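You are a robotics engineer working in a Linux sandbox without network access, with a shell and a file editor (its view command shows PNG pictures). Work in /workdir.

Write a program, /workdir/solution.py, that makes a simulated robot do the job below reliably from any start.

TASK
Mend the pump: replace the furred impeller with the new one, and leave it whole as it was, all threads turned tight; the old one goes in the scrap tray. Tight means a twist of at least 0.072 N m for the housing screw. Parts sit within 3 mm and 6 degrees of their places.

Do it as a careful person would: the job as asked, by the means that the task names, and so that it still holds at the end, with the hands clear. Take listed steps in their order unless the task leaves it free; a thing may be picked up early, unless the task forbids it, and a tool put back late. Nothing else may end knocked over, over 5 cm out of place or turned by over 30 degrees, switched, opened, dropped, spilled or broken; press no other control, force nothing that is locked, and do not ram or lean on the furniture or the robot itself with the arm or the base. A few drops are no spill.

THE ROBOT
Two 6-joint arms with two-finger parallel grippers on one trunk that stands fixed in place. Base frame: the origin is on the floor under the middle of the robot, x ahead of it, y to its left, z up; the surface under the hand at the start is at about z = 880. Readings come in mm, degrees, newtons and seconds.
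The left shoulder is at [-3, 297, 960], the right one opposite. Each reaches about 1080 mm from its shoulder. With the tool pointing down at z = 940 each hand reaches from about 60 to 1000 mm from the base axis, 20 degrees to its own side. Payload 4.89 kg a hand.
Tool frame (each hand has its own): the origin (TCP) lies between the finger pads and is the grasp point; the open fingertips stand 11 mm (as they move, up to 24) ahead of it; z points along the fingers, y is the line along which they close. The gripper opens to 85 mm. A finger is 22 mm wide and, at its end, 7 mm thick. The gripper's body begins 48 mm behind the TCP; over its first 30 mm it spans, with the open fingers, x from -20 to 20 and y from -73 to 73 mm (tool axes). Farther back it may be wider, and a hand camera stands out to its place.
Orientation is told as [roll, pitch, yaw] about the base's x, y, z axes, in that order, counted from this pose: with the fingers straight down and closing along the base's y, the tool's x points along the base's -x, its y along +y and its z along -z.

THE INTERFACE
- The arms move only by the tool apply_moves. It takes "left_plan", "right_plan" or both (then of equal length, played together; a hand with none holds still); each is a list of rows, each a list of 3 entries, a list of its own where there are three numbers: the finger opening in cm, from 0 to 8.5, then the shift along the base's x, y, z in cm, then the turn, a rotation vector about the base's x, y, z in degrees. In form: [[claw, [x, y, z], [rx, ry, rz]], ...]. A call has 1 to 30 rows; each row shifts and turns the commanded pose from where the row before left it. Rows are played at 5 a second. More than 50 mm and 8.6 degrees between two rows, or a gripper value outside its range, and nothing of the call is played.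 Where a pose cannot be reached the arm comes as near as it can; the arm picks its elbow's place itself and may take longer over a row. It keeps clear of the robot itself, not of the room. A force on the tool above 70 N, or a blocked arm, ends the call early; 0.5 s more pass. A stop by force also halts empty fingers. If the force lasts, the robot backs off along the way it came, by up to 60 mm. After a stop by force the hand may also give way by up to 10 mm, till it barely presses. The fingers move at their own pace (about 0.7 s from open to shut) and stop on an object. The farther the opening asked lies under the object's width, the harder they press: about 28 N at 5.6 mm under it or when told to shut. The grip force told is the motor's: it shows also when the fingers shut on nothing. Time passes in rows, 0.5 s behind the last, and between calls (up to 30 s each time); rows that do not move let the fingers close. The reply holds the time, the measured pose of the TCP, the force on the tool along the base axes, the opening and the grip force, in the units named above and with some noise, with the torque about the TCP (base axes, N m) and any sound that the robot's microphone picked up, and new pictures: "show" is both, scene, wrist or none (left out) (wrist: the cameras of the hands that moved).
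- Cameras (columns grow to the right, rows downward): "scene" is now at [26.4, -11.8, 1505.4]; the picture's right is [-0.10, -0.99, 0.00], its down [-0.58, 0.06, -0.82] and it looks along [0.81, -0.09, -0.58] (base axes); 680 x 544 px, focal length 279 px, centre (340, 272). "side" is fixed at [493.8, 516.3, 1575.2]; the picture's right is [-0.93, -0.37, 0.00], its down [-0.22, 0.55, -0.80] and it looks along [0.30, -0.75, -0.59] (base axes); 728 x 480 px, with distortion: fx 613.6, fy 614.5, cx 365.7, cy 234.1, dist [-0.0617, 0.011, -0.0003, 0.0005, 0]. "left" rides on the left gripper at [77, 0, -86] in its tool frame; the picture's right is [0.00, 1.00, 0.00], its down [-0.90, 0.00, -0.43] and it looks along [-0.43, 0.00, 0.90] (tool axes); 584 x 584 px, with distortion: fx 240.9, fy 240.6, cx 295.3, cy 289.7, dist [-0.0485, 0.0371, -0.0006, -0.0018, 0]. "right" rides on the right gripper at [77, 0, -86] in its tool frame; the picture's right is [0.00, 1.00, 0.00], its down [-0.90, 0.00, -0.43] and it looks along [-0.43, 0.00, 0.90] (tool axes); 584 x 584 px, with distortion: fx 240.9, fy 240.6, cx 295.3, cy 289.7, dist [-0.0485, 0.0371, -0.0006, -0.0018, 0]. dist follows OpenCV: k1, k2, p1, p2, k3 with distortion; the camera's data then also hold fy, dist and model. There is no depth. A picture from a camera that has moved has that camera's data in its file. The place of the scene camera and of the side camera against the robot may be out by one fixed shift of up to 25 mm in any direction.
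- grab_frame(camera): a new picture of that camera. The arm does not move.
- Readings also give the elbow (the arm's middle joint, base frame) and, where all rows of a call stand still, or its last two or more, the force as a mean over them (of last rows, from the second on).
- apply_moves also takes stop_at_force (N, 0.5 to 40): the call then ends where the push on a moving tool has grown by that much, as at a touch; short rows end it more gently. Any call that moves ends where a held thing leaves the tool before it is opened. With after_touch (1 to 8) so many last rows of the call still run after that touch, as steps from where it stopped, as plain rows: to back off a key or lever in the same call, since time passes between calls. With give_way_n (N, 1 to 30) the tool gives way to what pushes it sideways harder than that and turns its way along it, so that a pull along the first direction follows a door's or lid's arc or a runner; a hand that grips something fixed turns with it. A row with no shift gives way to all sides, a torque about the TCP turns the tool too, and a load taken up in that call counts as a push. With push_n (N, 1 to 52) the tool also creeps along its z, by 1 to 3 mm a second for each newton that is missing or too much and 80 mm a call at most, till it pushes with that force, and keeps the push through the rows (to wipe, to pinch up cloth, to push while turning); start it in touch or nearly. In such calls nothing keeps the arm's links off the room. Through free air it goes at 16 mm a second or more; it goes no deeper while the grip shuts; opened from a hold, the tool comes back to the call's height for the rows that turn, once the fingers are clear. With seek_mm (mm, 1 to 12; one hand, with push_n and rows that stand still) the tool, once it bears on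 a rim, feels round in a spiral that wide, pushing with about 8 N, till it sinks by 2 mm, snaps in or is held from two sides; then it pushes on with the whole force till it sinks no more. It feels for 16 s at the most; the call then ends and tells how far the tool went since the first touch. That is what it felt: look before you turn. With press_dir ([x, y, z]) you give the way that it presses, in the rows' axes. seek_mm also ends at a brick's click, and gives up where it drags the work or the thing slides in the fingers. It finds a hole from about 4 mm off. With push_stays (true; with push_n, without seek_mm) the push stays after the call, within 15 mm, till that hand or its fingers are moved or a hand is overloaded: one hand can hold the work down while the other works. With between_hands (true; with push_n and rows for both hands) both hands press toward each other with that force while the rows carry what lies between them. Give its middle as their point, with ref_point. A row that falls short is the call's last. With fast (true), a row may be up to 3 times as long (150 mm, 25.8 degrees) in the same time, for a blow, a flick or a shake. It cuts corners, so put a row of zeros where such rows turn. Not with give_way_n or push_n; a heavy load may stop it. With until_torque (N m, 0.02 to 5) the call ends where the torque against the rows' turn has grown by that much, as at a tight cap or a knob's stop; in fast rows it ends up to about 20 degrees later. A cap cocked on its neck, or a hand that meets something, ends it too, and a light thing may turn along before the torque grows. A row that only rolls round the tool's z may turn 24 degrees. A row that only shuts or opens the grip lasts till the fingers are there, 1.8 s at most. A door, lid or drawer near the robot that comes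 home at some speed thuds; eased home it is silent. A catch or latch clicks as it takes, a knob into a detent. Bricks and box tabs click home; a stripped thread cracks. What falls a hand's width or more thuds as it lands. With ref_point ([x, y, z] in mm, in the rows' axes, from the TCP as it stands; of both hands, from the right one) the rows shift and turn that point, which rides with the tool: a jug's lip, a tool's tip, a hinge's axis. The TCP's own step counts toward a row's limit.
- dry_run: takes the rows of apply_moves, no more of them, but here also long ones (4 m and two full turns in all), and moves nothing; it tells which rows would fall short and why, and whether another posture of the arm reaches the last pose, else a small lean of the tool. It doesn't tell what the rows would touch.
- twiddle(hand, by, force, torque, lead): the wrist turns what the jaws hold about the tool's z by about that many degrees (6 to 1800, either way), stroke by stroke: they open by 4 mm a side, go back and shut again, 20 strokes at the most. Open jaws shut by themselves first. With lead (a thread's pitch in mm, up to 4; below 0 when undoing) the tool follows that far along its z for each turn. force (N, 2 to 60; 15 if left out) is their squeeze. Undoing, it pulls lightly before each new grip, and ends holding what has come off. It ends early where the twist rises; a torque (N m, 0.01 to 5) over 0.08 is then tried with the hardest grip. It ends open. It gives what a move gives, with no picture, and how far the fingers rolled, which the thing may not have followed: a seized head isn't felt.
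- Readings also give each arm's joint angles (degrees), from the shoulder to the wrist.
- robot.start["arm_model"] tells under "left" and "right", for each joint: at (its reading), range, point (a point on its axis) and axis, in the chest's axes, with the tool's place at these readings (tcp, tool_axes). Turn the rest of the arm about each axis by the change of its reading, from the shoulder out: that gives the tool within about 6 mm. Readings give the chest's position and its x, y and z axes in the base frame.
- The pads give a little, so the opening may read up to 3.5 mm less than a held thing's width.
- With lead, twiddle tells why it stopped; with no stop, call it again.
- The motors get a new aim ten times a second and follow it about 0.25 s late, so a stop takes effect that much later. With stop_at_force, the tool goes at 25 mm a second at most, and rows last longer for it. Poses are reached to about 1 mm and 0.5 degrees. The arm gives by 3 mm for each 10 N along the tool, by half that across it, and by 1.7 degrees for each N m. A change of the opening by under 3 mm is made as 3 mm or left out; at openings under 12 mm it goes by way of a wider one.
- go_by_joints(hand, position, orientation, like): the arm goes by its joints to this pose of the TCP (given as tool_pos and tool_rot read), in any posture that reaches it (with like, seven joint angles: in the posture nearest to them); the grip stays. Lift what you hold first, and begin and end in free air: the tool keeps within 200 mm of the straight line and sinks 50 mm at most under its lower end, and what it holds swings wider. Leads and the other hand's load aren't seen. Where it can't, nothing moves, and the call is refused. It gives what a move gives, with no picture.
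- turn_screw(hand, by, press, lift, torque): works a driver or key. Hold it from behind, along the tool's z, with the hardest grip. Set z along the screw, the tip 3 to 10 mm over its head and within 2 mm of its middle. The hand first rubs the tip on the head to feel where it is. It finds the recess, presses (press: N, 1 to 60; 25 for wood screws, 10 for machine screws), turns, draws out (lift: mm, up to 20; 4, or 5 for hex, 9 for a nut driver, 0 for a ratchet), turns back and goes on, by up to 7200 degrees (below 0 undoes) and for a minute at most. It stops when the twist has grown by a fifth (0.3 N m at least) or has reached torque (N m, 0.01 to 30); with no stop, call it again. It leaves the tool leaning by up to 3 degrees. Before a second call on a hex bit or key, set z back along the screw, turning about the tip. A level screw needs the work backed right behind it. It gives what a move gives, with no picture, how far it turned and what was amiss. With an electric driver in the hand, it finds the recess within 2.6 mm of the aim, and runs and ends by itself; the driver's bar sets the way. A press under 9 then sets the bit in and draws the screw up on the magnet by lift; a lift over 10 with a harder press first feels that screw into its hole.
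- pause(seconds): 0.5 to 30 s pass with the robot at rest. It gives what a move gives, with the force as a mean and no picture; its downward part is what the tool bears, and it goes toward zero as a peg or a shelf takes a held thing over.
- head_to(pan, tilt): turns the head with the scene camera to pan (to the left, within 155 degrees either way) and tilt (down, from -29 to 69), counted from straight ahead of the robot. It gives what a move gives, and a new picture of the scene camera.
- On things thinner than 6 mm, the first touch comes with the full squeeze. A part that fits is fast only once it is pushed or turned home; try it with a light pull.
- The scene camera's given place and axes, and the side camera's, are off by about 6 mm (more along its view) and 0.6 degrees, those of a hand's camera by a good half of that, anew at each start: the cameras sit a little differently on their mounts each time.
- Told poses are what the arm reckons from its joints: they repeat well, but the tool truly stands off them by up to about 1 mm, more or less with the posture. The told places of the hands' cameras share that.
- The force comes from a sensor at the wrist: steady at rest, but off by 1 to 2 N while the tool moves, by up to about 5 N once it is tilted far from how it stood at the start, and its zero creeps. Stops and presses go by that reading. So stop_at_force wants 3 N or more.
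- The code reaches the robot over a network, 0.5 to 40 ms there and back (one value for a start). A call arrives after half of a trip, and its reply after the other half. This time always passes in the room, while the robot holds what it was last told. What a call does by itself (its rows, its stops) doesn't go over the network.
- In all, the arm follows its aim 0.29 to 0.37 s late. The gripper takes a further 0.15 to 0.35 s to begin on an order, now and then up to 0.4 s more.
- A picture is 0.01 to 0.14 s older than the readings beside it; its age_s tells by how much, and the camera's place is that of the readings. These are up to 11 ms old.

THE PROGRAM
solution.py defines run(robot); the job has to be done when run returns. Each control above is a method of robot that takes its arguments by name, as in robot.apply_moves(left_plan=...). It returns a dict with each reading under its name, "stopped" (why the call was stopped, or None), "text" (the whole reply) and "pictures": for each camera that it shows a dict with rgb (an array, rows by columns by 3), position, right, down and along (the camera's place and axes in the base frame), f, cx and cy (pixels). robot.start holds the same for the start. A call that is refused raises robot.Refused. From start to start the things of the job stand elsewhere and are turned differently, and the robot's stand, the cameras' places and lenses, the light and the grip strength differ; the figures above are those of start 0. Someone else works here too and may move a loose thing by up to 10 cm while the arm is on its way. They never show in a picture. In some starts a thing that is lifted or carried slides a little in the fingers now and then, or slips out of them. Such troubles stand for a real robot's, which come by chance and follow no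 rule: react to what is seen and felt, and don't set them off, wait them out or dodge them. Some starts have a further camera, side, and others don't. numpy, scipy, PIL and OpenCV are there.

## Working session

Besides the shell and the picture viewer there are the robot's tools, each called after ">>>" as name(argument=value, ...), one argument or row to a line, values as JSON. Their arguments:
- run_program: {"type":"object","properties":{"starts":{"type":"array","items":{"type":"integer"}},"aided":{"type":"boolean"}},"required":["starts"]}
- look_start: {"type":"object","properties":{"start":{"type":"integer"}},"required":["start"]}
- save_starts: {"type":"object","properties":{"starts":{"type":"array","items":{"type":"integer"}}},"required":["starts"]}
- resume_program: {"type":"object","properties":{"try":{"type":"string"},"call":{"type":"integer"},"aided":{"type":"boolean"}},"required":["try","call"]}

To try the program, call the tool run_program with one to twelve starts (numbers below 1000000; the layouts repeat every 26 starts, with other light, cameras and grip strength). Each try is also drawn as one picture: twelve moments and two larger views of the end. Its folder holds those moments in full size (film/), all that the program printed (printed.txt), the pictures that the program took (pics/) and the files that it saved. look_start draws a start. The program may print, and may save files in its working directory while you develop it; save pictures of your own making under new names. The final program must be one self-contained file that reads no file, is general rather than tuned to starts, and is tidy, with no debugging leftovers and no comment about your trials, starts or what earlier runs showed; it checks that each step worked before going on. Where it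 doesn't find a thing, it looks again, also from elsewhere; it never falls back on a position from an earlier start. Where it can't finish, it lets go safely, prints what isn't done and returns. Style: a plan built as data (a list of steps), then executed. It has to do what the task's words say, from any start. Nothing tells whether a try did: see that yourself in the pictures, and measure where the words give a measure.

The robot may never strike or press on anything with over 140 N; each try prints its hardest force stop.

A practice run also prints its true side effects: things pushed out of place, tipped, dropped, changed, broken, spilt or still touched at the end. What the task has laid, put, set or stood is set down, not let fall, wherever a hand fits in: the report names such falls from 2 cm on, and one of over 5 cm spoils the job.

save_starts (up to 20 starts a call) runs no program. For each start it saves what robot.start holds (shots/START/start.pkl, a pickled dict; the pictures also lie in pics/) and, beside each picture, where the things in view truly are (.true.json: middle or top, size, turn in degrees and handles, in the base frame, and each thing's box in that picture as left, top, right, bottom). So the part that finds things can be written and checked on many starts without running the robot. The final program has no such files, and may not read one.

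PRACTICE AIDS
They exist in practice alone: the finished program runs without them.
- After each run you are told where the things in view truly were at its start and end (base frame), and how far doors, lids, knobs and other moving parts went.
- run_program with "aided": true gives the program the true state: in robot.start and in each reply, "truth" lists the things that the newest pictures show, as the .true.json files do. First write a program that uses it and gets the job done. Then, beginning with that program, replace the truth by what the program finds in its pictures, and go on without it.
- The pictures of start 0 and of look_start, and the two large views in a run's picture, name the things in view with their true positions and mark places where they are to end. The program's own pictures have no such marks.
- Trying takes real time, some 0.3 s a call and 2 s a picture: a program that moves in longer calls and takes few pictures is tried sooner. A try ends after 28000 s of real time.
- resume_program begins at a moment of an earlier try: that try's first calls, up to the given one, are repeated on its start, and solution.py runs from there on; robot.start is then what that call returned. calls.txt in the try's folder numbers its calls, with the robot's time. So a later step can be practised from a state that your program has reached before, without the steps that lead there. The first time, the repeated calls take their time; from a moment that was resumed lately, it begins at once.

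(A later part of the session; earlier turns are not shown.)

```bash
cd /workdir && ls && wc -l src/*.py && cat dev/mk.sh && cat dev/res.py
```

```text
dev
pics
runs
shots
solution.py
src
src_bak038
src_bak039
src_bak040
src_bak044
src_bak046
src_bak047
src_bak052
src_bak053
src_bak055
src_bak056
start0
   102 src/10_geom.py
   293 src/20_vision.py
   324 src/30_shapes.py
   329 src/40_motion.py
   213 src/50_bench.py
   393 src/60_screws.py
   193 src/65_loose.py
   233 src/70_job.py
    36 src/80_run.py
  2116 total
#!/bin/bash
# builds an experiment: library + debug helpers + stdin
cd /workdir; cat src/[1-8]*.py dev/dbg.py - > solution.py; python3 -c "import ast;ast.parse(open('solution.py').read())"; date
"""usage: res.py N_STEPS RUN:t ... : prints an experiment that resumes each from its dumped step"""
import sys,re
n=int(sys.argv[1]); out={}
for a in sys.argv[2:]:
    run,t=a.split(':'); st=eval(open(f'/workdir/runs/{run}/step_{t}.txt').read())
    name=[m.group(1) for m in re.finditer(r'STEP (.*) t ([\d.]+)',open(f'/workdir/runs/{run}/log.txt').read()) if int(float(m.group(2)))==int(t)][-1]
    calls=[l.split() for l in open(f'/workdir/runs/{run}/calls.txt') if l.split()[0].isdigit()]
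    k=[c[0] for c in calls if float(c[1])<=st['_t']+.05][-1]
    print(run,'call',k,name,file=sys.stderr); out[st['_t']]=(name,st)
print(f'''STATES={out!r}
def run(robot):
    name, state = STATES[min(STATES, key=lambda t: abs(t - robot.start['t']))]
    job = restore(robot, state); plan = job.plan(); i = [s.name for s in plan].index(name)
    job.plan = lambda: plan[i:i + {n}]
    execute(robot, job)
''')
```

```bash
cd /workdir && cat src/10_geom.py src/20_vision.py
```

```text
import math
from collections import Counter, namedtuple
from contextlib import contextmanager
from functools import partial
from itertools import product

import cv2
import numpy as np
from scipy.spatial.transform import Rotation

# ---------------------------------------------------------------------------
# Geometry (mm and degrees throughout)
# ---------------------------------------------------------------------------

X, Y, Z = np.eye(3)
FLAT = X + Y  # keeps the level part of a vector
DOWN = np.diag([-1.0, 1.0, -1.0])  # the tool's axes at orientation [0, 0, 0]


class Trouble(Exception):
    """A step did not work out."""


def vec(*values):
    return np.array(values, float)


def unit(v):
    return v / np.linalg.norm(v, axis=-1, keepdims=True)


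def norm(v):
    return float(np.linalg.norm(v))


def turn(rotvec):
    return cv2.Rodrigues(np.radians(np.asarray(rotvec, float)))[0]


def rotvec(matrix):
    return Rotation.from_matrix(matrix).as_rotvec(degrees=True)


def swing(a, b):
    """The shortest turn that takes direction a to direction b."""
    axis = np.cross(unit(a), unit(b))
    if norm(axis) < 1e-9:
        return np.eye(3)
    return turn(unit(axis) * angle_between(a, b))


def angle_between(a, b):
    return math.degrees(math.atan2(norm(np.cross(a, b)), a @ b))


def heading(v):
    return math.degrees(math.atan2(v[1], v[0]))


def wrap(angle, period=360.0):
    return (angle + period / 2) % period - period / 2


class Pose:
    """A rigid transform: pose @ pose composes, pose(points) maps points."""

    def __init__(self, p=(0, 0, 0), R=None):
        self.p = np.array(p, float)
        self.R = np.eye(3) if R is None else R

    def __matmul__(self, other):
        return Pose(self(other.p), self.R @ other.R)

    def __call__(self, points):
        return np.asarray(points, float) @ self.R.T + self.p

    def inverse(self):
        return Pose(-self.R.T @ self.p, self.R.T)

    def shifted(self, by):
        return Pose(self.p + by, self.R)

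    def turned(self, matrix, about):
        return Pose(about + matrix @ (self.p - about), matrix @ self.R)

    def nudged(self, six):
        """Shifted and turned in its own axes."""
        return self @ Pose(six[:3], turn(six[3:]))

    @property
    def yaw(self):
        return heading(self.R[:, 0])

    @property
    def tilt(self):
        return angle_between(self.R[:, 2], Z)


def upright(p, yaw=0.0):
    return Pose(p, turn(Z * yaw))


# ---------------------------------------------------------------------------
# Pictures, and fitting the edges of known shapes to them
# ---------------------------------------------------------------------------


CAMERA = Pose((77.0, 0.0, -85.5), np.array([[0, -0.9026, -0.4305], [1, 0, 0], [0, -0.4305, 0.9026]]))


class View:
    """One picture with its lens and the pose of its camera."""

    def __init__(self, picture, tcp=None, mount=np.zeros(6), grippers=()):
        self.rgb = picture["rgb"]
        self.grippers = grippers  # the pose and the opening of each
        self.smooth = cv2.GaussianBlur(self.rgb.astype(np.float32), (0, 0), 0.6)
        axes = np.array([picture["right"], picture["down"], picture["along"]], float).T
        self.told = Pose(picture["position"], Rotation.from_matrix(axes).as_matrix())
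        if tcp is not None:  # a hand's camera: tie it to the reading that the hand moves by
            self.told.p = tcp - self.told.R @ (CAMERA.R.T @ -CAMERA.p)
        self.pose = self.told.nudged(mount)
        self.focal = vec(picture["f"], picture.get("fy", picture["f"]))
        self.centre = vec(picture["cx"], picture["cy"]) - PIXEL_OFFSET
        self.dist = np.array(picture.get("dist", np.zeros(5)), float)

    def lens(self, q):
        """Pixels of points in the camera's frame; far outside for those out of sight."""
        xy = np.clip(q[..., :2] / np.maximum(q[..., 2:], 1.0), -1.6, 1.6)
        x, y = xy[..., 0], xy[..., 1]
        k1, k2, p1, p2, k3 = self.dist
        r = x * x + y * y
        bent = np.stack([x * k + 2 * p1 * x * y + p2 * (r + 2 * x * x),
                         y * k + p1 * (r + 2 * y * y) + 2 * p2 * x * y], -1)
        return np.where(q[..., 2:] > 1.0, bent * self.focal + self.centre, -1000.0)

    def pixels(self, points):
        return self.lens(self.pose.inverse()(points))

    def ray(self, pixel):
        matrix = np.array([[self.focal[0], 0, self.centre[0]], [0, self.focal[1], self.centre[1]], [0, 0, 1]])
        x, y = cv2.undistortPointsIter(np.array(pixel, float).reshape(1, 1, 2), matrix, self.dist,
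                                       None, None, (3, 30, 1e-9)).ravel()
        return unit(self.pose.R @ vec(x, y, 1))

    def inside(self, pixels, margin=2.0):
        limit = vec(*self.rgb.shape[1::-1]) - 1 - margin
        return np.all((pixels > margin) & (pixels < limit), axis=-1)

    def colours(self, pixels):
        """Colours at a two-dimensional array of pixels."""
        if not pixels.size:
            return np.zeros(pixels.shape[:2] + (3,))
        return cv2.remap(self.smooth, pixels.astype(np.float32), None, cv2.INTER_CUBIC,
                         borderMode=cv2.BORDER_REPLICATE)

    def colours_of(self, points):
        return np.maximum(self.colours(self.pixels(points[None]))[0], 1)

    def flat(self, xs, ys, z):  #D
        pixels = self.pixels(np.stack(np.broadcast_arrays(xs[:, None], ys[None, :], z), -1))  #D
        return self.colours(pixels), self.inside(pixels)  #D

    def past_grippers(self, shape, pose):
        """The shape of a thing at that pose, without the edges that a gripper hides."""
        def visible(eye):
            samples = whole = shape(eye)
            for tool, opening in self.grippers:
                in_tool = tool.inverse() @ pose
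                samples = unhidden(samples, eye, lambda points: in_gripper(in_tool(points), opening))
            return samples if len(samples) > len(whole) / 4 else whole
        return visible


# An edge sample is a row of 12: point, tangent, outward direction, and the mix
# of colours in which the inner side is the brighter one (zeros: unknown).
ANY = vec(0, 0, 0)
LIGHT = vec(0.2, 0.3, 0.5)
WARM = vec(0.5, 0.2, -1.2)
RED = vec(0.8, -0.9, 0.0)
BLUE = vec(-0.8, 0.0, 1.0)


def edge(points, tangents, outward, mix):
    return np.hstack(np.broadcast_arrays(points, tangents, outward, mix))


def line(a, b, outward, mix=ANY, gap=3.0):
    a, b = np.array(a, float), np.array(b, float)
    count = max(2, int(norm(b - a) / gap))
    share = (np.arange(count)[:, None] + 0.5) / count
    return edge(a + share * (b - a), unit(b - a), np.array(outward, float), mix)


def circle(centre, radius, mix=ANY, count=48, axes=(X, Y)):
    angles = np.linspace(0, 2 * np.pi, count, endpoint=False)[:, None]
    out = np.cos(angles) * axes[0] + np.sin(angles) * axes[1]
    along = np.cos(angles) * axes[1] - np.sin(angles) * axes[0]
    return edge(np.array(centre, float) + radius * out, along, out, mix)


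def arc(eye, z, radius, outward, mix):
    """The part of a ring round the z axis that faces the eye."""
    ring = circle(z * Z, radius, mix, 54)
    ring = ring[np.sum(unit((eye - ring[:, :3]) * FLAT) * ring[:, 6:9], axis=1) > 0.55]
    ring[:, 6:9] = outward
    return ring


def rectangle(half_x, half_y, z, mix=ANY, gap=3.0, corner=2.0):
    a, b = half_x - corner, half_y - corner
    return np.vstack([line((s * half_x, -b, z), (s * half_x, b, z), s * X, mix, gap) for s in (-1, 1)]
                     + [line((-a, s * half_y, z), (a, s * half_y, z), s * Y, mix, gap) for s in (-1, 1)])


def spokes(count, inner, outer, half_width, z, mix):
    """Both long edges of spokes round the z axis, of which one lies along y."""
    rows = []
    for angle in np.arange(count) * 360 / count:
        across, along, _ = turn(Z * angle).T
        rows += [line(z * Z + inner * along + s * half_width * across, z * Z + outer * along + s * half_width * across,
                      s * across, mix) for s in (-1, 1)]
    return np.vstack(rows)


def flanks(eye, profile, mix=ANY, gap=3.0):
    """Both outlines of a body round the z axis; profile lists (z, radius)."""
    toward = unit(eye * FLAT)
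    across = np.cross(Z, toward)
    rows = []
    for (z0, r0), (z1, r1) in zip(profile, profile[1:]):
        slope = (r1 - r0) / (z1 - z0)
        facing = (r0 + slope * (eye[2] - z0)) / norm(eye[:2])
        if abs(facing) < 0.95:
            for side in (-1, 1):
                out = facing * toward + side * math.sqrt(1 - facing ** 2) * across
                rows.append(line(out * r0 + z0 * Z, out * r1 + z1 * Z, out, mix, gap))
    return np.vstack(rows) if rows else np.zeros((0, 12))


def faces_eye(samples, eye):
    return np.sum((eye - samples[:, :3]) * samples[:, 6:9], axis=1) > 0


def within(profile, points):
    """Which points lie inside a body round the z axis."""
    heights, radii = np.array(profile, float).T
    return np.hypot(points[..., 0], points[..., 1]) < np.interp(points[..., 2], heights, radii - 0.5, 0, 0)


def in_gripper(points, opening, margin=3.0):
    """Which points in a tool's frame lie in its gripper, or within the margin of it."""
    x, y, z = np.abs(points[..., 0]) - margin, np.abs(points[..., 1]), points[..., 2] - margin
    fingers = (y > opening / 2 - 1) & (y - margin < opening / 2 + 9 + 0.7 * np.maximum(-points[..., 2], 0)) & (z < 23)
    return np.where(z > -49, fingers & (x < np.where(z > -19, 11, 19)), (x < 37) & (y - margin < 57) & (z > -250))


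def unhidden(samples, eye, solid):
    """The samples that the eye sees; solid(points) tells which points lie inside something."""
    way = eye - samples[:, :3]
    length = np.linalg.norm(way, axis=1, keepdims=True)
    steps = np.hstack([np.minimum(np.geomspace(2, 60, 24), length - 30), np.maximum(length - np.arange(30, 160, 4), 2)])
    return samples[~solid(samples[:, None, :3] + steps[..., None] * unit(way)[:, None]).any(axis=1)]


def in_picture(view, seen, samples):
    """Pixels and outward normals of edge samples; seen maps them to the camera's frame."""
    pixels = view.lens(seen(samples[:, :3]))
    along = view.lens(seen(samples[:, :3] + 0.5 * samples[:, 3:6])) - pixels
    out = view.lens(seen(samples[:, :3] + 0.5 * samples[:, 6:9])) - pixels
    normals = along[:, ::-1] * vec(1, -1) / np.maximum(np.linalg.norm(along, axis=1, keepdims=True), 1e-9)
    return pixels, normals * np.sign(np.sum(normals * out, axis=1, keepdims=True))


def contrast(step, mix):
    """How well colour steps (inner minus outer; samples, places, 3) suit their edges."""
    return np.where(mix.any(axis=1)[:, None], np.einsum("nkc,nc->nk", step, mix),
                    np.sqrt(np.mean(step ** 2, axis=-1)))


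def find_edges(view, seen, samples, reach, floor=5.0):
    """For each sample the best edge within reach pixels: (its pixel, normal, found or not)."""
    pixels, normals = in_picture(view, seen, samples)
    offsets = np.arange(-reach - 1, reach + 1.01, 0.5)
    strip = pixels[:, None] + offsets[None, :, None] * normals[:, None]
    sideways = (normals[:, ::-1] * vec(0.8, -0.8))[:, None]
    profile = (view.colours(strip - sideways) + view.colours(strip) + view.colours(strip + sideways)) / 3
    score = contrast(profile[:, :-2] - profile[:, 2:], samples[:, 9:])
    before, here, after = score[:, :-2], score[:, 1:-1], score[:, 2:]
    offsets = offsets[2:-2]
    merit = np.where((here >= before) & (here > after) & (here > floor),
                     np.sqrt(np.abs(here)) * np.exp(-0.5 * (offsets / reach) ** 2), 0)
    best = (np.arange(len(samples)), merit.argmax(axis=1))
    bend = np.minimum(before[best] - 2 * here[best] + after[best], -1e-6)
    shift = offsets[best[1]] + np.clip(0.25 * (before[best] - after[best]) / bend, -0.5, 0.5)
    found = (merit[best] > 0) & view.inside(pixels, reach + 2)
    return pixels + shift[:, None] * normals, normals, found


def fit(terms, spread, reaches=(5, 4, 3, 2, 1.5)):
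    """Fit unknowns that start at zero and are expected within their spread.

    A term is (view, shape, seen): shape(eye) gives the edge samples of a thing in its own
    frame, and seen(unknowns) its pose in the camera's frame. Gives the unknowns and, for
    each term, the share of its samples that lie on an edge."""
    spread = np.array(spread, float)
    free = np.flatnonzero(spread > 0)
    x = np.zeros(len(spread))
    for reach in reaches:
        matches = []
        for view, shape, seen in terms:
            samples = shape(seen(x).inverse().p)
            goal, normals, found = find_edges(view, seen(x), samples, reach)
            matches.append((view, seen, samples[found, :3], goal[found], normals[found], len(samples)))

        def misses(x):
            return [np.sum((view.lens(seen(x)(points)) - goal) * normals, axis=1)
                    for view, seen, points, goal, normals, _ in matches]

        for _ in range(4):
            miss = np.concatenate(misses(x))
            slopes = np.array([(np.concatenate(misses(x + 0.01 * step)) - miss) / 0.01
                               for step in np.eye(len(x))[free]])
            weights = 1 / (1 + (miss / (0.25 * reach)) ** 2) ** 2
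            x[free] -= np.linalg.solve((slopes * weights) @ slopes.T + np.diag(spread[free] ** -2),
                                       (slopes * weights) @ miss + x[free] / spread[free] ** 2)
    return x, [np.sum(np.abs(miss) < 0.8) / max(1, match[-1]) for miss, match in zip(misses(x), matches)]


SEEN = 0.5  # the share of a thing's edges that must be found
LEVEL = vec(10, 10, 0, 0, 0, 10)  # spread of a thing that stands at a known height


def fit_pose(views, shape, guess, spread=LEVEL, reaches=(5, 4, 3, 2, 1.5)):
    """The pose of one thing near a guess, and the share of its edges found in the worst view."""
    terms = [(view, view.past_grippers(shape, guess),
              lambda x, start=view.pose.inverse() @ guess: start.nudged(x)) for view in views]
    x, shares = fit(terms, spread, reaches)
    return guess.nudged(x), float(min(shares))


def level_grid(span, gap):
    line_up = np.arange(-(span // gap), span // gap + 1) * gap
    return np.stack(np.broadcast_arrays(line_up[:, None], line_up[None, :], 0.0), -1)


def scan(view, shape, guess, turns, span, gap):
    """The poses that suit the picture best: the guess, turned in each way and shifted on a level grid."""
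    grid = level_grid(span, gap)
    shifts = grid.reshape(-1, 3)
    poses = [Pose(guess.p, matrix @ guess.R) for matrix in turns]
    scores = []
    for pose in poses:
        samples = shape(pose.inverse()(view.pose.p))
        samples = samples[np.linspace(0, len(samples) - 1, min(len(samples), 90)).astype(int)]
        inner, outer = (view.pixels(pose(samples[:, None, :3] + s * 0.6 * gap * samples[:, None, 6:9]) + shifts)
                        for s in (-1, 1))
        step = (view.colours(inner) - view.colours(outer)) * view.inside(inner)[..., None]
        scores.append(np.tanh(contrast(step, samples[:, 9:]) / 15).sum(axis=0) / max(1, len(samples)))
    scores = np.reshape(scores, (len(poses), *grid.shape[:2]))
    return [poses[which].shifted(shift) for _, which, shift in peaks(scores, grid, 5)]


def peaks(scores, grid, size):
    """The peaks in several maps of scores over a grid, the highest first: the score, the map and the place of each."""
    best, which = np.max(scores, axis=0), np.argmax(scores, axis=0)
    tops = best == cv2.dilate(best, np.ones((size, size)))
    return sorted(zip(best[tops], which[tops], grid[tops]), key=lambda peak: -peak[0])


def standing_out(view, grid):
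    """How much each point of a level grid differs from the ground round it, and how much darker it is; up to 1."""
    picture = np.clip(60 * np.log(view.colours(view.pixels(grid)).clip(0) + 20) - 120, 0, 255).astype(np.uint8)
    off = (cv2.medianBlur(picture, 21).astype(np.float32) - picture) / 16
    dark = cv2.morphologyEx(off[..., 0].clip(0, 1), cv2.MORPH_CLOSE, np.ones((3, 3)))
    return np.abs(off).max(axis=2).clip(0, 1), dark


def box_means(values, gap, matrix, box):
    """For each point of a level grid, the mean over a box (middle, half size) laid at that point and turned."""
    mask = np.all(np.abs((level_grid(21, gap) @ matrix)[..., :2] - box[:2]) < box[2:], axis=-1)
    return cv2.filter2D(values, -1, mask / mask.sum())


def yaws(step, limit):
    return [turn(Z * angle) for angle in np.arange(-limit, limit, step)]


def tilted(turns, angle):
    """The turns, each also tilted by the angle to all sides."""
    tilts = [np.eye(3)] + [turn(matrix @ X * angle) for matrix in yaws(45, 180)]
    return [tilt @ matrix for tilt in tilts for matrix in turns]
```

```bash
cd /workdir && cat src/30_shapes.py
```

```text
# ---------------------------------------------------------------------------
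# The things of the job. Each frame lies in the middle of the thing's underside
# (the board's: on its top, under the pump), with x away from the pump's outlet.
# ---------------------------------------------------------------------------

PIXEL_OFFSET = 0.5
TABLE_TOP = 880.0
BOARD_MIDDLE, BOARD_HALF, BOARD_THICK = vec(10, 0, 0), (85.0, 280.0), 10.0
# Outlines of the board's edge, the cradle, the rack and the peg: the middle and the half size of each.
FIXTURES = ((BOARD_MIDDLE - 4 * Z, BOARD_HALF), (vec(0, 0, 10), (59.0, 68.0)),
            (vec(-20, -227, 16), (12.0, 40.0)), (vec(-20, -130, 16), (2.5, 2.5)))
PLATE_TOP = 66.0  # the motor's face, over the board
FLANGE_HALF, FLANGE_THICK = (50.0, 56.0), 5.0
BOWL_RADIUS, BOWL_TOP = 39.0, 58.7
INLET_RADIUS, INLET_BORE, INLET_TOP = 16.0, 11.8, 84.1
OUTLET, OUTLET_RADIUS = vec(-68, 0, 23.5), 11.0
SCREWS = (vec(0, 48, 0), vec(0, -48, 0))
PINS = (vec(36, 44, 11.1), vec(36, -44, 11.1))
SHAFT_TOP = 21.5
TRAY_HALF, TRAY_FLOOR, TRAY_TOP = (60.0, 47.5), 4.0, 28.0

HOUSING = [(0, BOWL_RADIUS), (BOWL_TOP, BOWL_RADIUS), (BOWL_TOP + 0.1, INLET_RADIUS), (INLET_TOP, INLET_RADIUS)]
STRAINER = [(0, 30), (33, 30), (33.1, 8), (50, 8)]
IMPELLER = [(0, 25), (12, 25), (12.1, 8), (27, 8)]
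SCREW = [(-14, 2), (-2, 2), (-1.9, 4.5), (2, 4.5)]  # from the middle of its head
TRAY = [(0, TRAY_HALF[1]), (TRAY_TOP, TRAY_HALF[1])]
PUMP = [(0, 75), (PLATE_TOP + 5, 75), (PLATE_TOP + BOWL_TOP, 42), (PLATE_TOP + INLET_TOP, 18)]

# The driver's frame lies in its handle's end, with z toward the tip.
BUTT = [(0, 6), (1, 10), (3, 13.3), (6, 15.4), (16.3, 16.3)]
GRIP = [(16.3, 16.3), (54, 16.1), (66, 14.6), (77.5, 12.4)]
COLLAR = [(77.5, 12.4), (84, 12.1), (93, 13.2), (98, 12.4), (101, 9.4), (102, 5)]
SHAFT = [(102.1, 2.9), (189, 2.9)]
BIT = [(189, 2.8), (200, 2.7), (202.5, 2.0), (204.5, 0.8)]
DRIVER = BUTT + GRIP + COLLAR + SHAFT + BIT
TIP = vec(0, 0, 204.5)


def board_shape(eye):
    outline = rectangle(*BOARD_HALF, 0.0, WARM, gap=6.0)
    outline[:, :3] += BOARD_MIDDLE
    outline[faces_eye(outline, eye), 2] = -BOARD_THICK
    return unhidden(outline, eye, lambda points: within(PUMP, points))


def housing_shape(eye):
    flange = rectangle(*FLANGE_HALF, FLANGE_THICK, LIGHT)
    flange = flange[(flange[:, 0] > -49) | (np.abs(flange[:, 1]) > 18)]
    flange[faces_eye(flange, eye), 2] = 0.3
    samples = np.vstack([flange, circle(BOWL_TOP * Z, BOWL_RADIUS, count=72),
                         flanks(eye, [(FLANGE_THICK + 3, BOWL_RADIUS), (BOWL_TOP - 2, BOWL_RADIUS)], gap=5.0)])
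    return np.vstack([unhidden(samples, eye, lambda points: within(HOUSING, points)),
                      circle(INLET_TOP * Z, INLET_BORE, -LIGHT)])


def outlet_shape(eye):
    """The housing's outlet and its holes for the pins, which tell its front from its back."""
    samples = np.vstack([circle(OUTLET, OUTLET_RADIUS, count=30, axes=(Y, Z))]
                        + [circle((*pin[:2], FLANGE_THICK), 2.6, -LIGHT, 12) for pin in PINS])
    return unhidden(samples, eye, lambda points: within(HOUSING, points))


def driver_shape(eye):
    samples = np.vstack([flanks(eye, BUTT, RED, 1.0), flanks(eye, GRIP, -LIGHT), flanks(eye, COLLAR, RED, 1.0),
                         flanks(eye, SHAFT, ANY, 4.0), flanks(eye, BIT, -LIGHT, 1.0),
                         arc(eye, *GRIP[0], Z, RED), arc(eye, *GRIP[-1], -Z, RED), arc(eye, *BIT[0], -Z, -LIGHT)])
    return unhidden(samples, eye, lambda points: within(DRIVER, points))


def bands_shape(eye):
    """The red edges of the handle, which show against any background."""
    return np.vstack([arc(eye, *GRIP[0], Z, RED), arc(eye, *GRIP[-1], -Z, RED), arc(eye, 97.5, 12.5, Z, RED),
                      flanks(eye, COLLAR[1:3], RED, 1.0)])


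def handle_shape(eye):
    samples = driver_shape(eye)
    return samples[samples[:, 2] < SHAFT[0][0]]


def plate_shape(eye):
    outline = rectangle(*FLANGE_HALF, 0.0, BLUE)
    return np.vstack([outline[~faces_eye(outline, eye)]]
                     + [circle(screw, 2.8, -LIGHT, 12) for screw in SCREWS]
                     + [circle(pin, 2.3, LIGHT, 12) for pin in PINS])


def bare_plate_shape(eye):
    return np.vstack([plate_shape(eye), circle(SHAFT_TOP * Z, 3.1, LIGHT, 36)])


def strainer_shape(eye):
    rim = circle(31 * Z, 29.7, BLUE)
    rim[faces_eye(rim, eye), 2] = 3.0
    samples = np.vstack([rim, circle(30.5 * Z, 26.4, -BLUE), spokes(8, 12, 25, 2.35, 32.6, BLUE),
                         flanks(eye, [(6, 29.7), (30, 29.7)], BLUE), flanks(eye, [(35, 8), (49, 8)], BLUE)])
    return unhidden(samples, eye, lambda points: within([(33, 8.5), (50, 8.5)], points))


def impeller_shape(eye, mix):
    samples = np.vstack([circle(3 * Z, 25.1, mix, 60), spokes(6, 11, 23.5, 1.3, 12, LIGHT)])
    return np.vstack([unhidden(samples, eye, lambda points: within([(0, 8.5), (27, 8.5)], points)),
                      circle(27 * Z, 8.1, LIGHT, 20), circle(27 * Z, 3.0, -LIGHT, 16)])


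def screw_shape(eye):
    return np.vstack([flanks(eye, SCREW[:2], -LIGHT, 1.0), arc(eye, *SCREW[0], -Z, -LIGHT)[::4],
                      flanks(eye, SCREW[2:], ANY, 0.8), arc(eye, *SCREW[2], -Z, ANY)[::2],
                      arc(eye, *SCREW[3], Z, ANY)[::2]])


def head_shape(eye):
    return circle(0 * Z, SCREW[-1][1], ANY, 30)


def tray_shape(eye):
    rim = rectangle(*TRAY_HALF, TRAY_TOP, RED, gap=4.0, corner=10.0)
    rim[faces_eye(rim, eye), 2] = 10.0
    return rim


def fingers_shape(eye):
    """The outline of the wide open fingers' pads, in the tool's frame."""
    rows = []
    for s in (-1, 1):
        rows += [line((8.5, s * 44.5, 11), (8.5, s * 48, 11), X, -LIGHT, 0.4),
                 line((5.5, s * 42.75, 11), (-5, s * 42.75, 11), -s * Y, -LIGHT, 1.0),
                 line((-10.3, s * 42.5, 4), (-10.3, s * 42.5, -23), -X, -LIGHT, 2.0),
                 line((9, s * 50.65, 9), (9, s * 50.65, 3), s * Y, -LIGHT, 1.0)]
    return np.vstack(rows)


def blueness(view, points):
    """Over a half where the points are bluer than the picture as a whole, under it where they are redder."""
    red, _, blue = view.colours_of(points).mean(axis=0) / np.maximum(np.median(view.rgb[::4, ::4], axis=(0, 1)), 1)
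    return blue / (red + blue)


class Thing:
    """Something to look for, which looks the same when turned by its fold."""

    gap, spread = 4.0, vec(10, 10, 1, 0.2, 0.2, 10)
    slide, least_slide = vec(2, 1, 2, 0.3, 3, 2), 2.8  # how it may move in a grip, and what can be seen of that
    # Where to look for it in a grip, the likely places first (across, outward, swivel),
    # in how many pixels round them, and what share of its edges must show there.
    slips, reaches, seen_in_grip = [list(product([0], (0, 3, 6, 9), [0]))], (5, 4, 3, 2, 1.5), SEEN / 2
    lying, middle = np.eye(3), vec(0, 0, 15)
    footprint = (38.0, 38.0)  # half the size of the bare spot that it is set down on

    def __init__(self, name, shape, profile, fold, juts=()):
        self.name, self.fold = name, fold
        self.shape = self.boldest = shape
        self.radius, self.height = max(radius for _, radius in profile), profile[-1][0]
        self.pose = None  # where it was last seen
        self.outline = np.vstack([circle(z * Z, radius) for z, radius in profile] + list(juts))[:, :3]

    def turns(self):
        return yaws(7.5, self.fold / 2)

    def fit(self, views, guess, spread):
        """Its pose near a guess, and the share of its edges that were found."""
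        pose, share = fit_pose(views, self.shape, guess, spread)
        log('      fit', self.name, pose.p, round(pose.yaw, 1), round(pose.tilt, 1), 'share', share, 'colour', float(self.has_its_colour(views[-1], pose)))  #D
        return pose, share * self.has_its_colour(views[-1], pose)

    def has_its_colour(self, view, pose):
        return True

    def shape_in_hand(self, view, pose):
        return view.past_grippers(self.shape, pose)

    def detect(self, view, place, span):
        """Its best fit in a picture, within the span round a place."""
        guesses = scan(view, self.shape, Pose(place, self.lying), self.turns(), span, max(self.gap, span / 65))[:5]
        return max((self.fit([view], guess, self.spread) for guess in guesses), key=lambda found: found[1])

    def hull(self):
        """Points round it, in the base frame."""
        return self.pose(self.outline)

    def fall(self, pose):
        """Reckon where it is after it has slipped out of a hand at that pose."""
        self.pose = Pose((*(pose(self.middle) - self.lying @ self.middle)[:2], TABLE_TOP + 5), self.lying)


class Part(Thing):
    """A part of the pump, which is gripped from above by its stem."""

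    aside = 130.0  # how far to the pump's left it waits on the table

    def __init__(self, name, shape, profile, fold, depth, **more):
        super().__init__(name, shape, profile, fold, **more)
        self.depth = depth  # how far it must rise to come free
        self.tips, self.width = profile[-2][0] + 2.5, 2 * profile[-1][1]  # of the fingers on its stem
        self.claw = self.width + 20


class Housing(Part):
    spread, seen_in_grip, footprint, aside = vec(10, 10, 2, 3, 3, 10), 0.85 * SEEN, (45.0, 56.0), 0.0

    def __init__(self):
        super().__init__("housing", housing_shape, HOUSING, 360, 57,
                         juts=[rectangle(*FLANGE_HALF, 14.0), line((-68, 0, 35), (-39, 0, 35), Z)])

    def detect(self, view, place, span):
        """After a fall it may stand tilted over an edge."""
        found = [super().detect(view, place, span)]
        if found[0][1] < 0.65:
            guesses = scan(view, self.shape, Pose(found[0][0].p), tilted(self.turns(), 6.5), 18, 3.0)
            found += [self.fit([view], guess, self.spread) for guess in guesses[:3]]
        pose, share = max(found, key=lambda each: each[1])
        both_ways = [pose.nudged(vec(0, 0, 0, 0, 0, angle)) for angle in (0, 180)]
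        shares = [fit_pose([view], outlet_shape, each, vec(0.3, 0.3, 0.3, 0, 0, 0), (1.5,))[1] for each in both_ways]
        return both_ways[np.argmax(shares)], share


class SmallPart(Part):
    """A light round part, which may lie tilted over an edge or on a peg."""

    gap, spread = 2.5, vec(10, 10, 8, 10, 10, 10)

    def turns(self):
        return tilted(yaws(15, self.fold / 2), 19)


class Impeller(SmallPart):
    """The furred impeller is browner than the picture as a whole, the new one is not."""

    def __init__(self, name, mix, blues):
        super().__init__(name, lambda eye: impeller_shape(eye, mix), IMPELLER, 60, 27)
        self.blues = blues

    def has_its_colour(self, view, pose):
        return self.blues[0] <= blueness(view, pose(circle(self.height * Z, 5.5, count=12)[:, :3])) <= self.blues[1]


class Tray(Thing):
    def __init__(self):
        super().__init__("scrap tray", tray_shape, TRAY, 180, juts=[rectangle(*TRAY_HALF, TRAY_TOP)])

    def has_its_colour(self, view, pose):
        red, green, _ = view.colours_of(pose(rectangle(*np.subtract(TRAY_HALF, 8), TRAY_TOP)[:, :3])).T
        return np.mean(green < 0.6 * red) > 0.6


class Screw(Thing):
    """A loose screw. It is grey, unlike the wood. It lies on its side, but after a fall it may stand on either end."""

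    gap, spread, tip, middle = 0.8, vec(3, 0, 3, 0, 10, 0), SCREW[0][0] * Z, SCREW[0][0] * Z / 2
    tilt, footprint = 78.0, (22.0, 22.0)
    lying = turn(X * tilt)
    # Seen from above: boxes on its head, on its dark shaft, and on the ground at its ends and its sides.
    head, shaft = (0, 0, 4, 1.6), (0, 8, 1.5, 5)
    ground = ((0, -7, 4, 1.5), (0, 19, 3, 1.5), (6.5, 10, 2, 4), (-6.5, 10, 2, 4), (9, 0, 1.5, 3), (-9, 0, 1.5, 3))

    def __init__(self):
        super().__init__("screw", screw_shape, SCREW, 360)
        self.place = None  # where it waits on the table

    def sightings(self, view, floor, span):
        """Poses of what may be screws within the span round a place on a floor, each with how well it fits."""
        grid = floor + 3.5 * Z + level_grid(span + 15, self.gap)
        odd, dark = standing_out(view, grid)
        searched = view.inside(view.pixels(grid), 12) & (np.abs(grid - floor).max(axis=-1) < span)
        return [*self.lying_ones(view, grid, searched, odd, dark), *self.standing_ones(view, grid, searched, odd)]

    def lying_ones(self, view, grid, searched, odd, dark):
        turns, scores = yaws(12, 180), []
        for matrix in turns:
            body = box_means(odd, self.gap, matrix, self.head) + box_means(dark, self.gap, matrix, self.shaft)
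            ground = [box_means(odd, self.gap, matrix, box) for box in self.ground]
            scores.append(searched * ((body - np.minimum(*ground[:2])) / 2 - np.mean(ground, axis=0)))
        for score, which, place in peaks(scores, grid, 25)[:8]:
            if score > 0.4:
                guess = scan(view, self.shape, Pose(place + 1.4 * Z, turns[which] @ self.lying), yaws(3, 12), 3, 0.7)[0]
                pose, share = fit_pose([view], self.shape, guess, self.spread, (3, 2, 1.5))
                if blueness(view, pose(np.linspace(self.tip, 0 * Z, 14))) > 0.44:
                    yield pose, (score + share) / 2

    def standing_ones(self, view, grid, searched, odd):
        """These are round specks. The head of a lying screw is one too, so they count for little."""
        body = box_means(odd, self.gap, np.eye(3), (0, 0, 4, 4))
        ground = np.mean([box_means(odd, self.gap, matrix, (0, 11, 4, 2)) for matrix in yaws(45, 180)], axis=0)
        for score, _, place in peaks([searched * (body - ground) / (0.15 + body)], grid, 25)[:6]:
            guess = scan(view, head_shape, Pose(place), [np.eye(3)], 4, 0.7)[0]
            pose, share = fit_pose([view], head_shape, guess, vec(3, 3, 6, 0, 0, 0), (2, 1.5))
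            if blueness(view, pose(circle(0 * Z, 3, count=8)[:, :3])) > 0.48:
                yield Pose((*pose.p[:2], place[2] + 1.4), turn(X * 1)), SEEN + (score + share - 1.15) / 9


class Driver(Thing):
    """The screwdriver. After a fall it may lean on something, or stand in a screw."""

    spread, lying, middle = vec(10, 5, 10, 0.3, 10, 0), turn(X * 93.2), vec(0, 0, 80)
    slide, least_slide = vec(2, 1, 0, 0.5, 2, 0), 0.8
    slips = [[(0, 0, 0)], list(product(range(-20, 21, 4), (0, 6, 12), range(-20, 21, 4)))]
    reaches = (8, 6, 4, 3, 2, 1.5)
    # By how much the tip points down, and how high the handle's end is over the table.
    attitudes = ((3, 22), (78, 283), (-17, 17), (86, 287), (68, 272), (25, 100), (0, 95), (-38, 17), (48, 170))

    def __init__(self):
        super().__init__("screwdriver", driver_shape, DRIVER, 360)
        self.boldest = handle_shape

    def shape_in_hand(self, view, pose):
        return bands_shape

    def detect(self, view, place, span):
        best, spread = (None, 0.0), self.spread
        for pitch, height in self.attitudes:
            start = Pose((*place[:2], TABLE_TOP + height), turn(X * (90 + pitch)))
            step = 9 / max(0.2, math.cos(math.radians(pitch)))
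            for guess in scan(view, handle_shape, start, yaws(step, 180), span, 5.5)[:3]:
                guess = fit_pose([view], handle_shape, guess, spread, (8, 6, 4, 3))[0]
                best = max(best, self.fit([view], guess, spread), key=lambda found: found[1])
            if best[1] > 0.58:
                break
            spread = vec(10, 10, 10, 10, 10, 0)
        return best

    def fall(self, pose):
        super().fall(pose)
        if pose.tilt > 160:
            self.pose = pose
```

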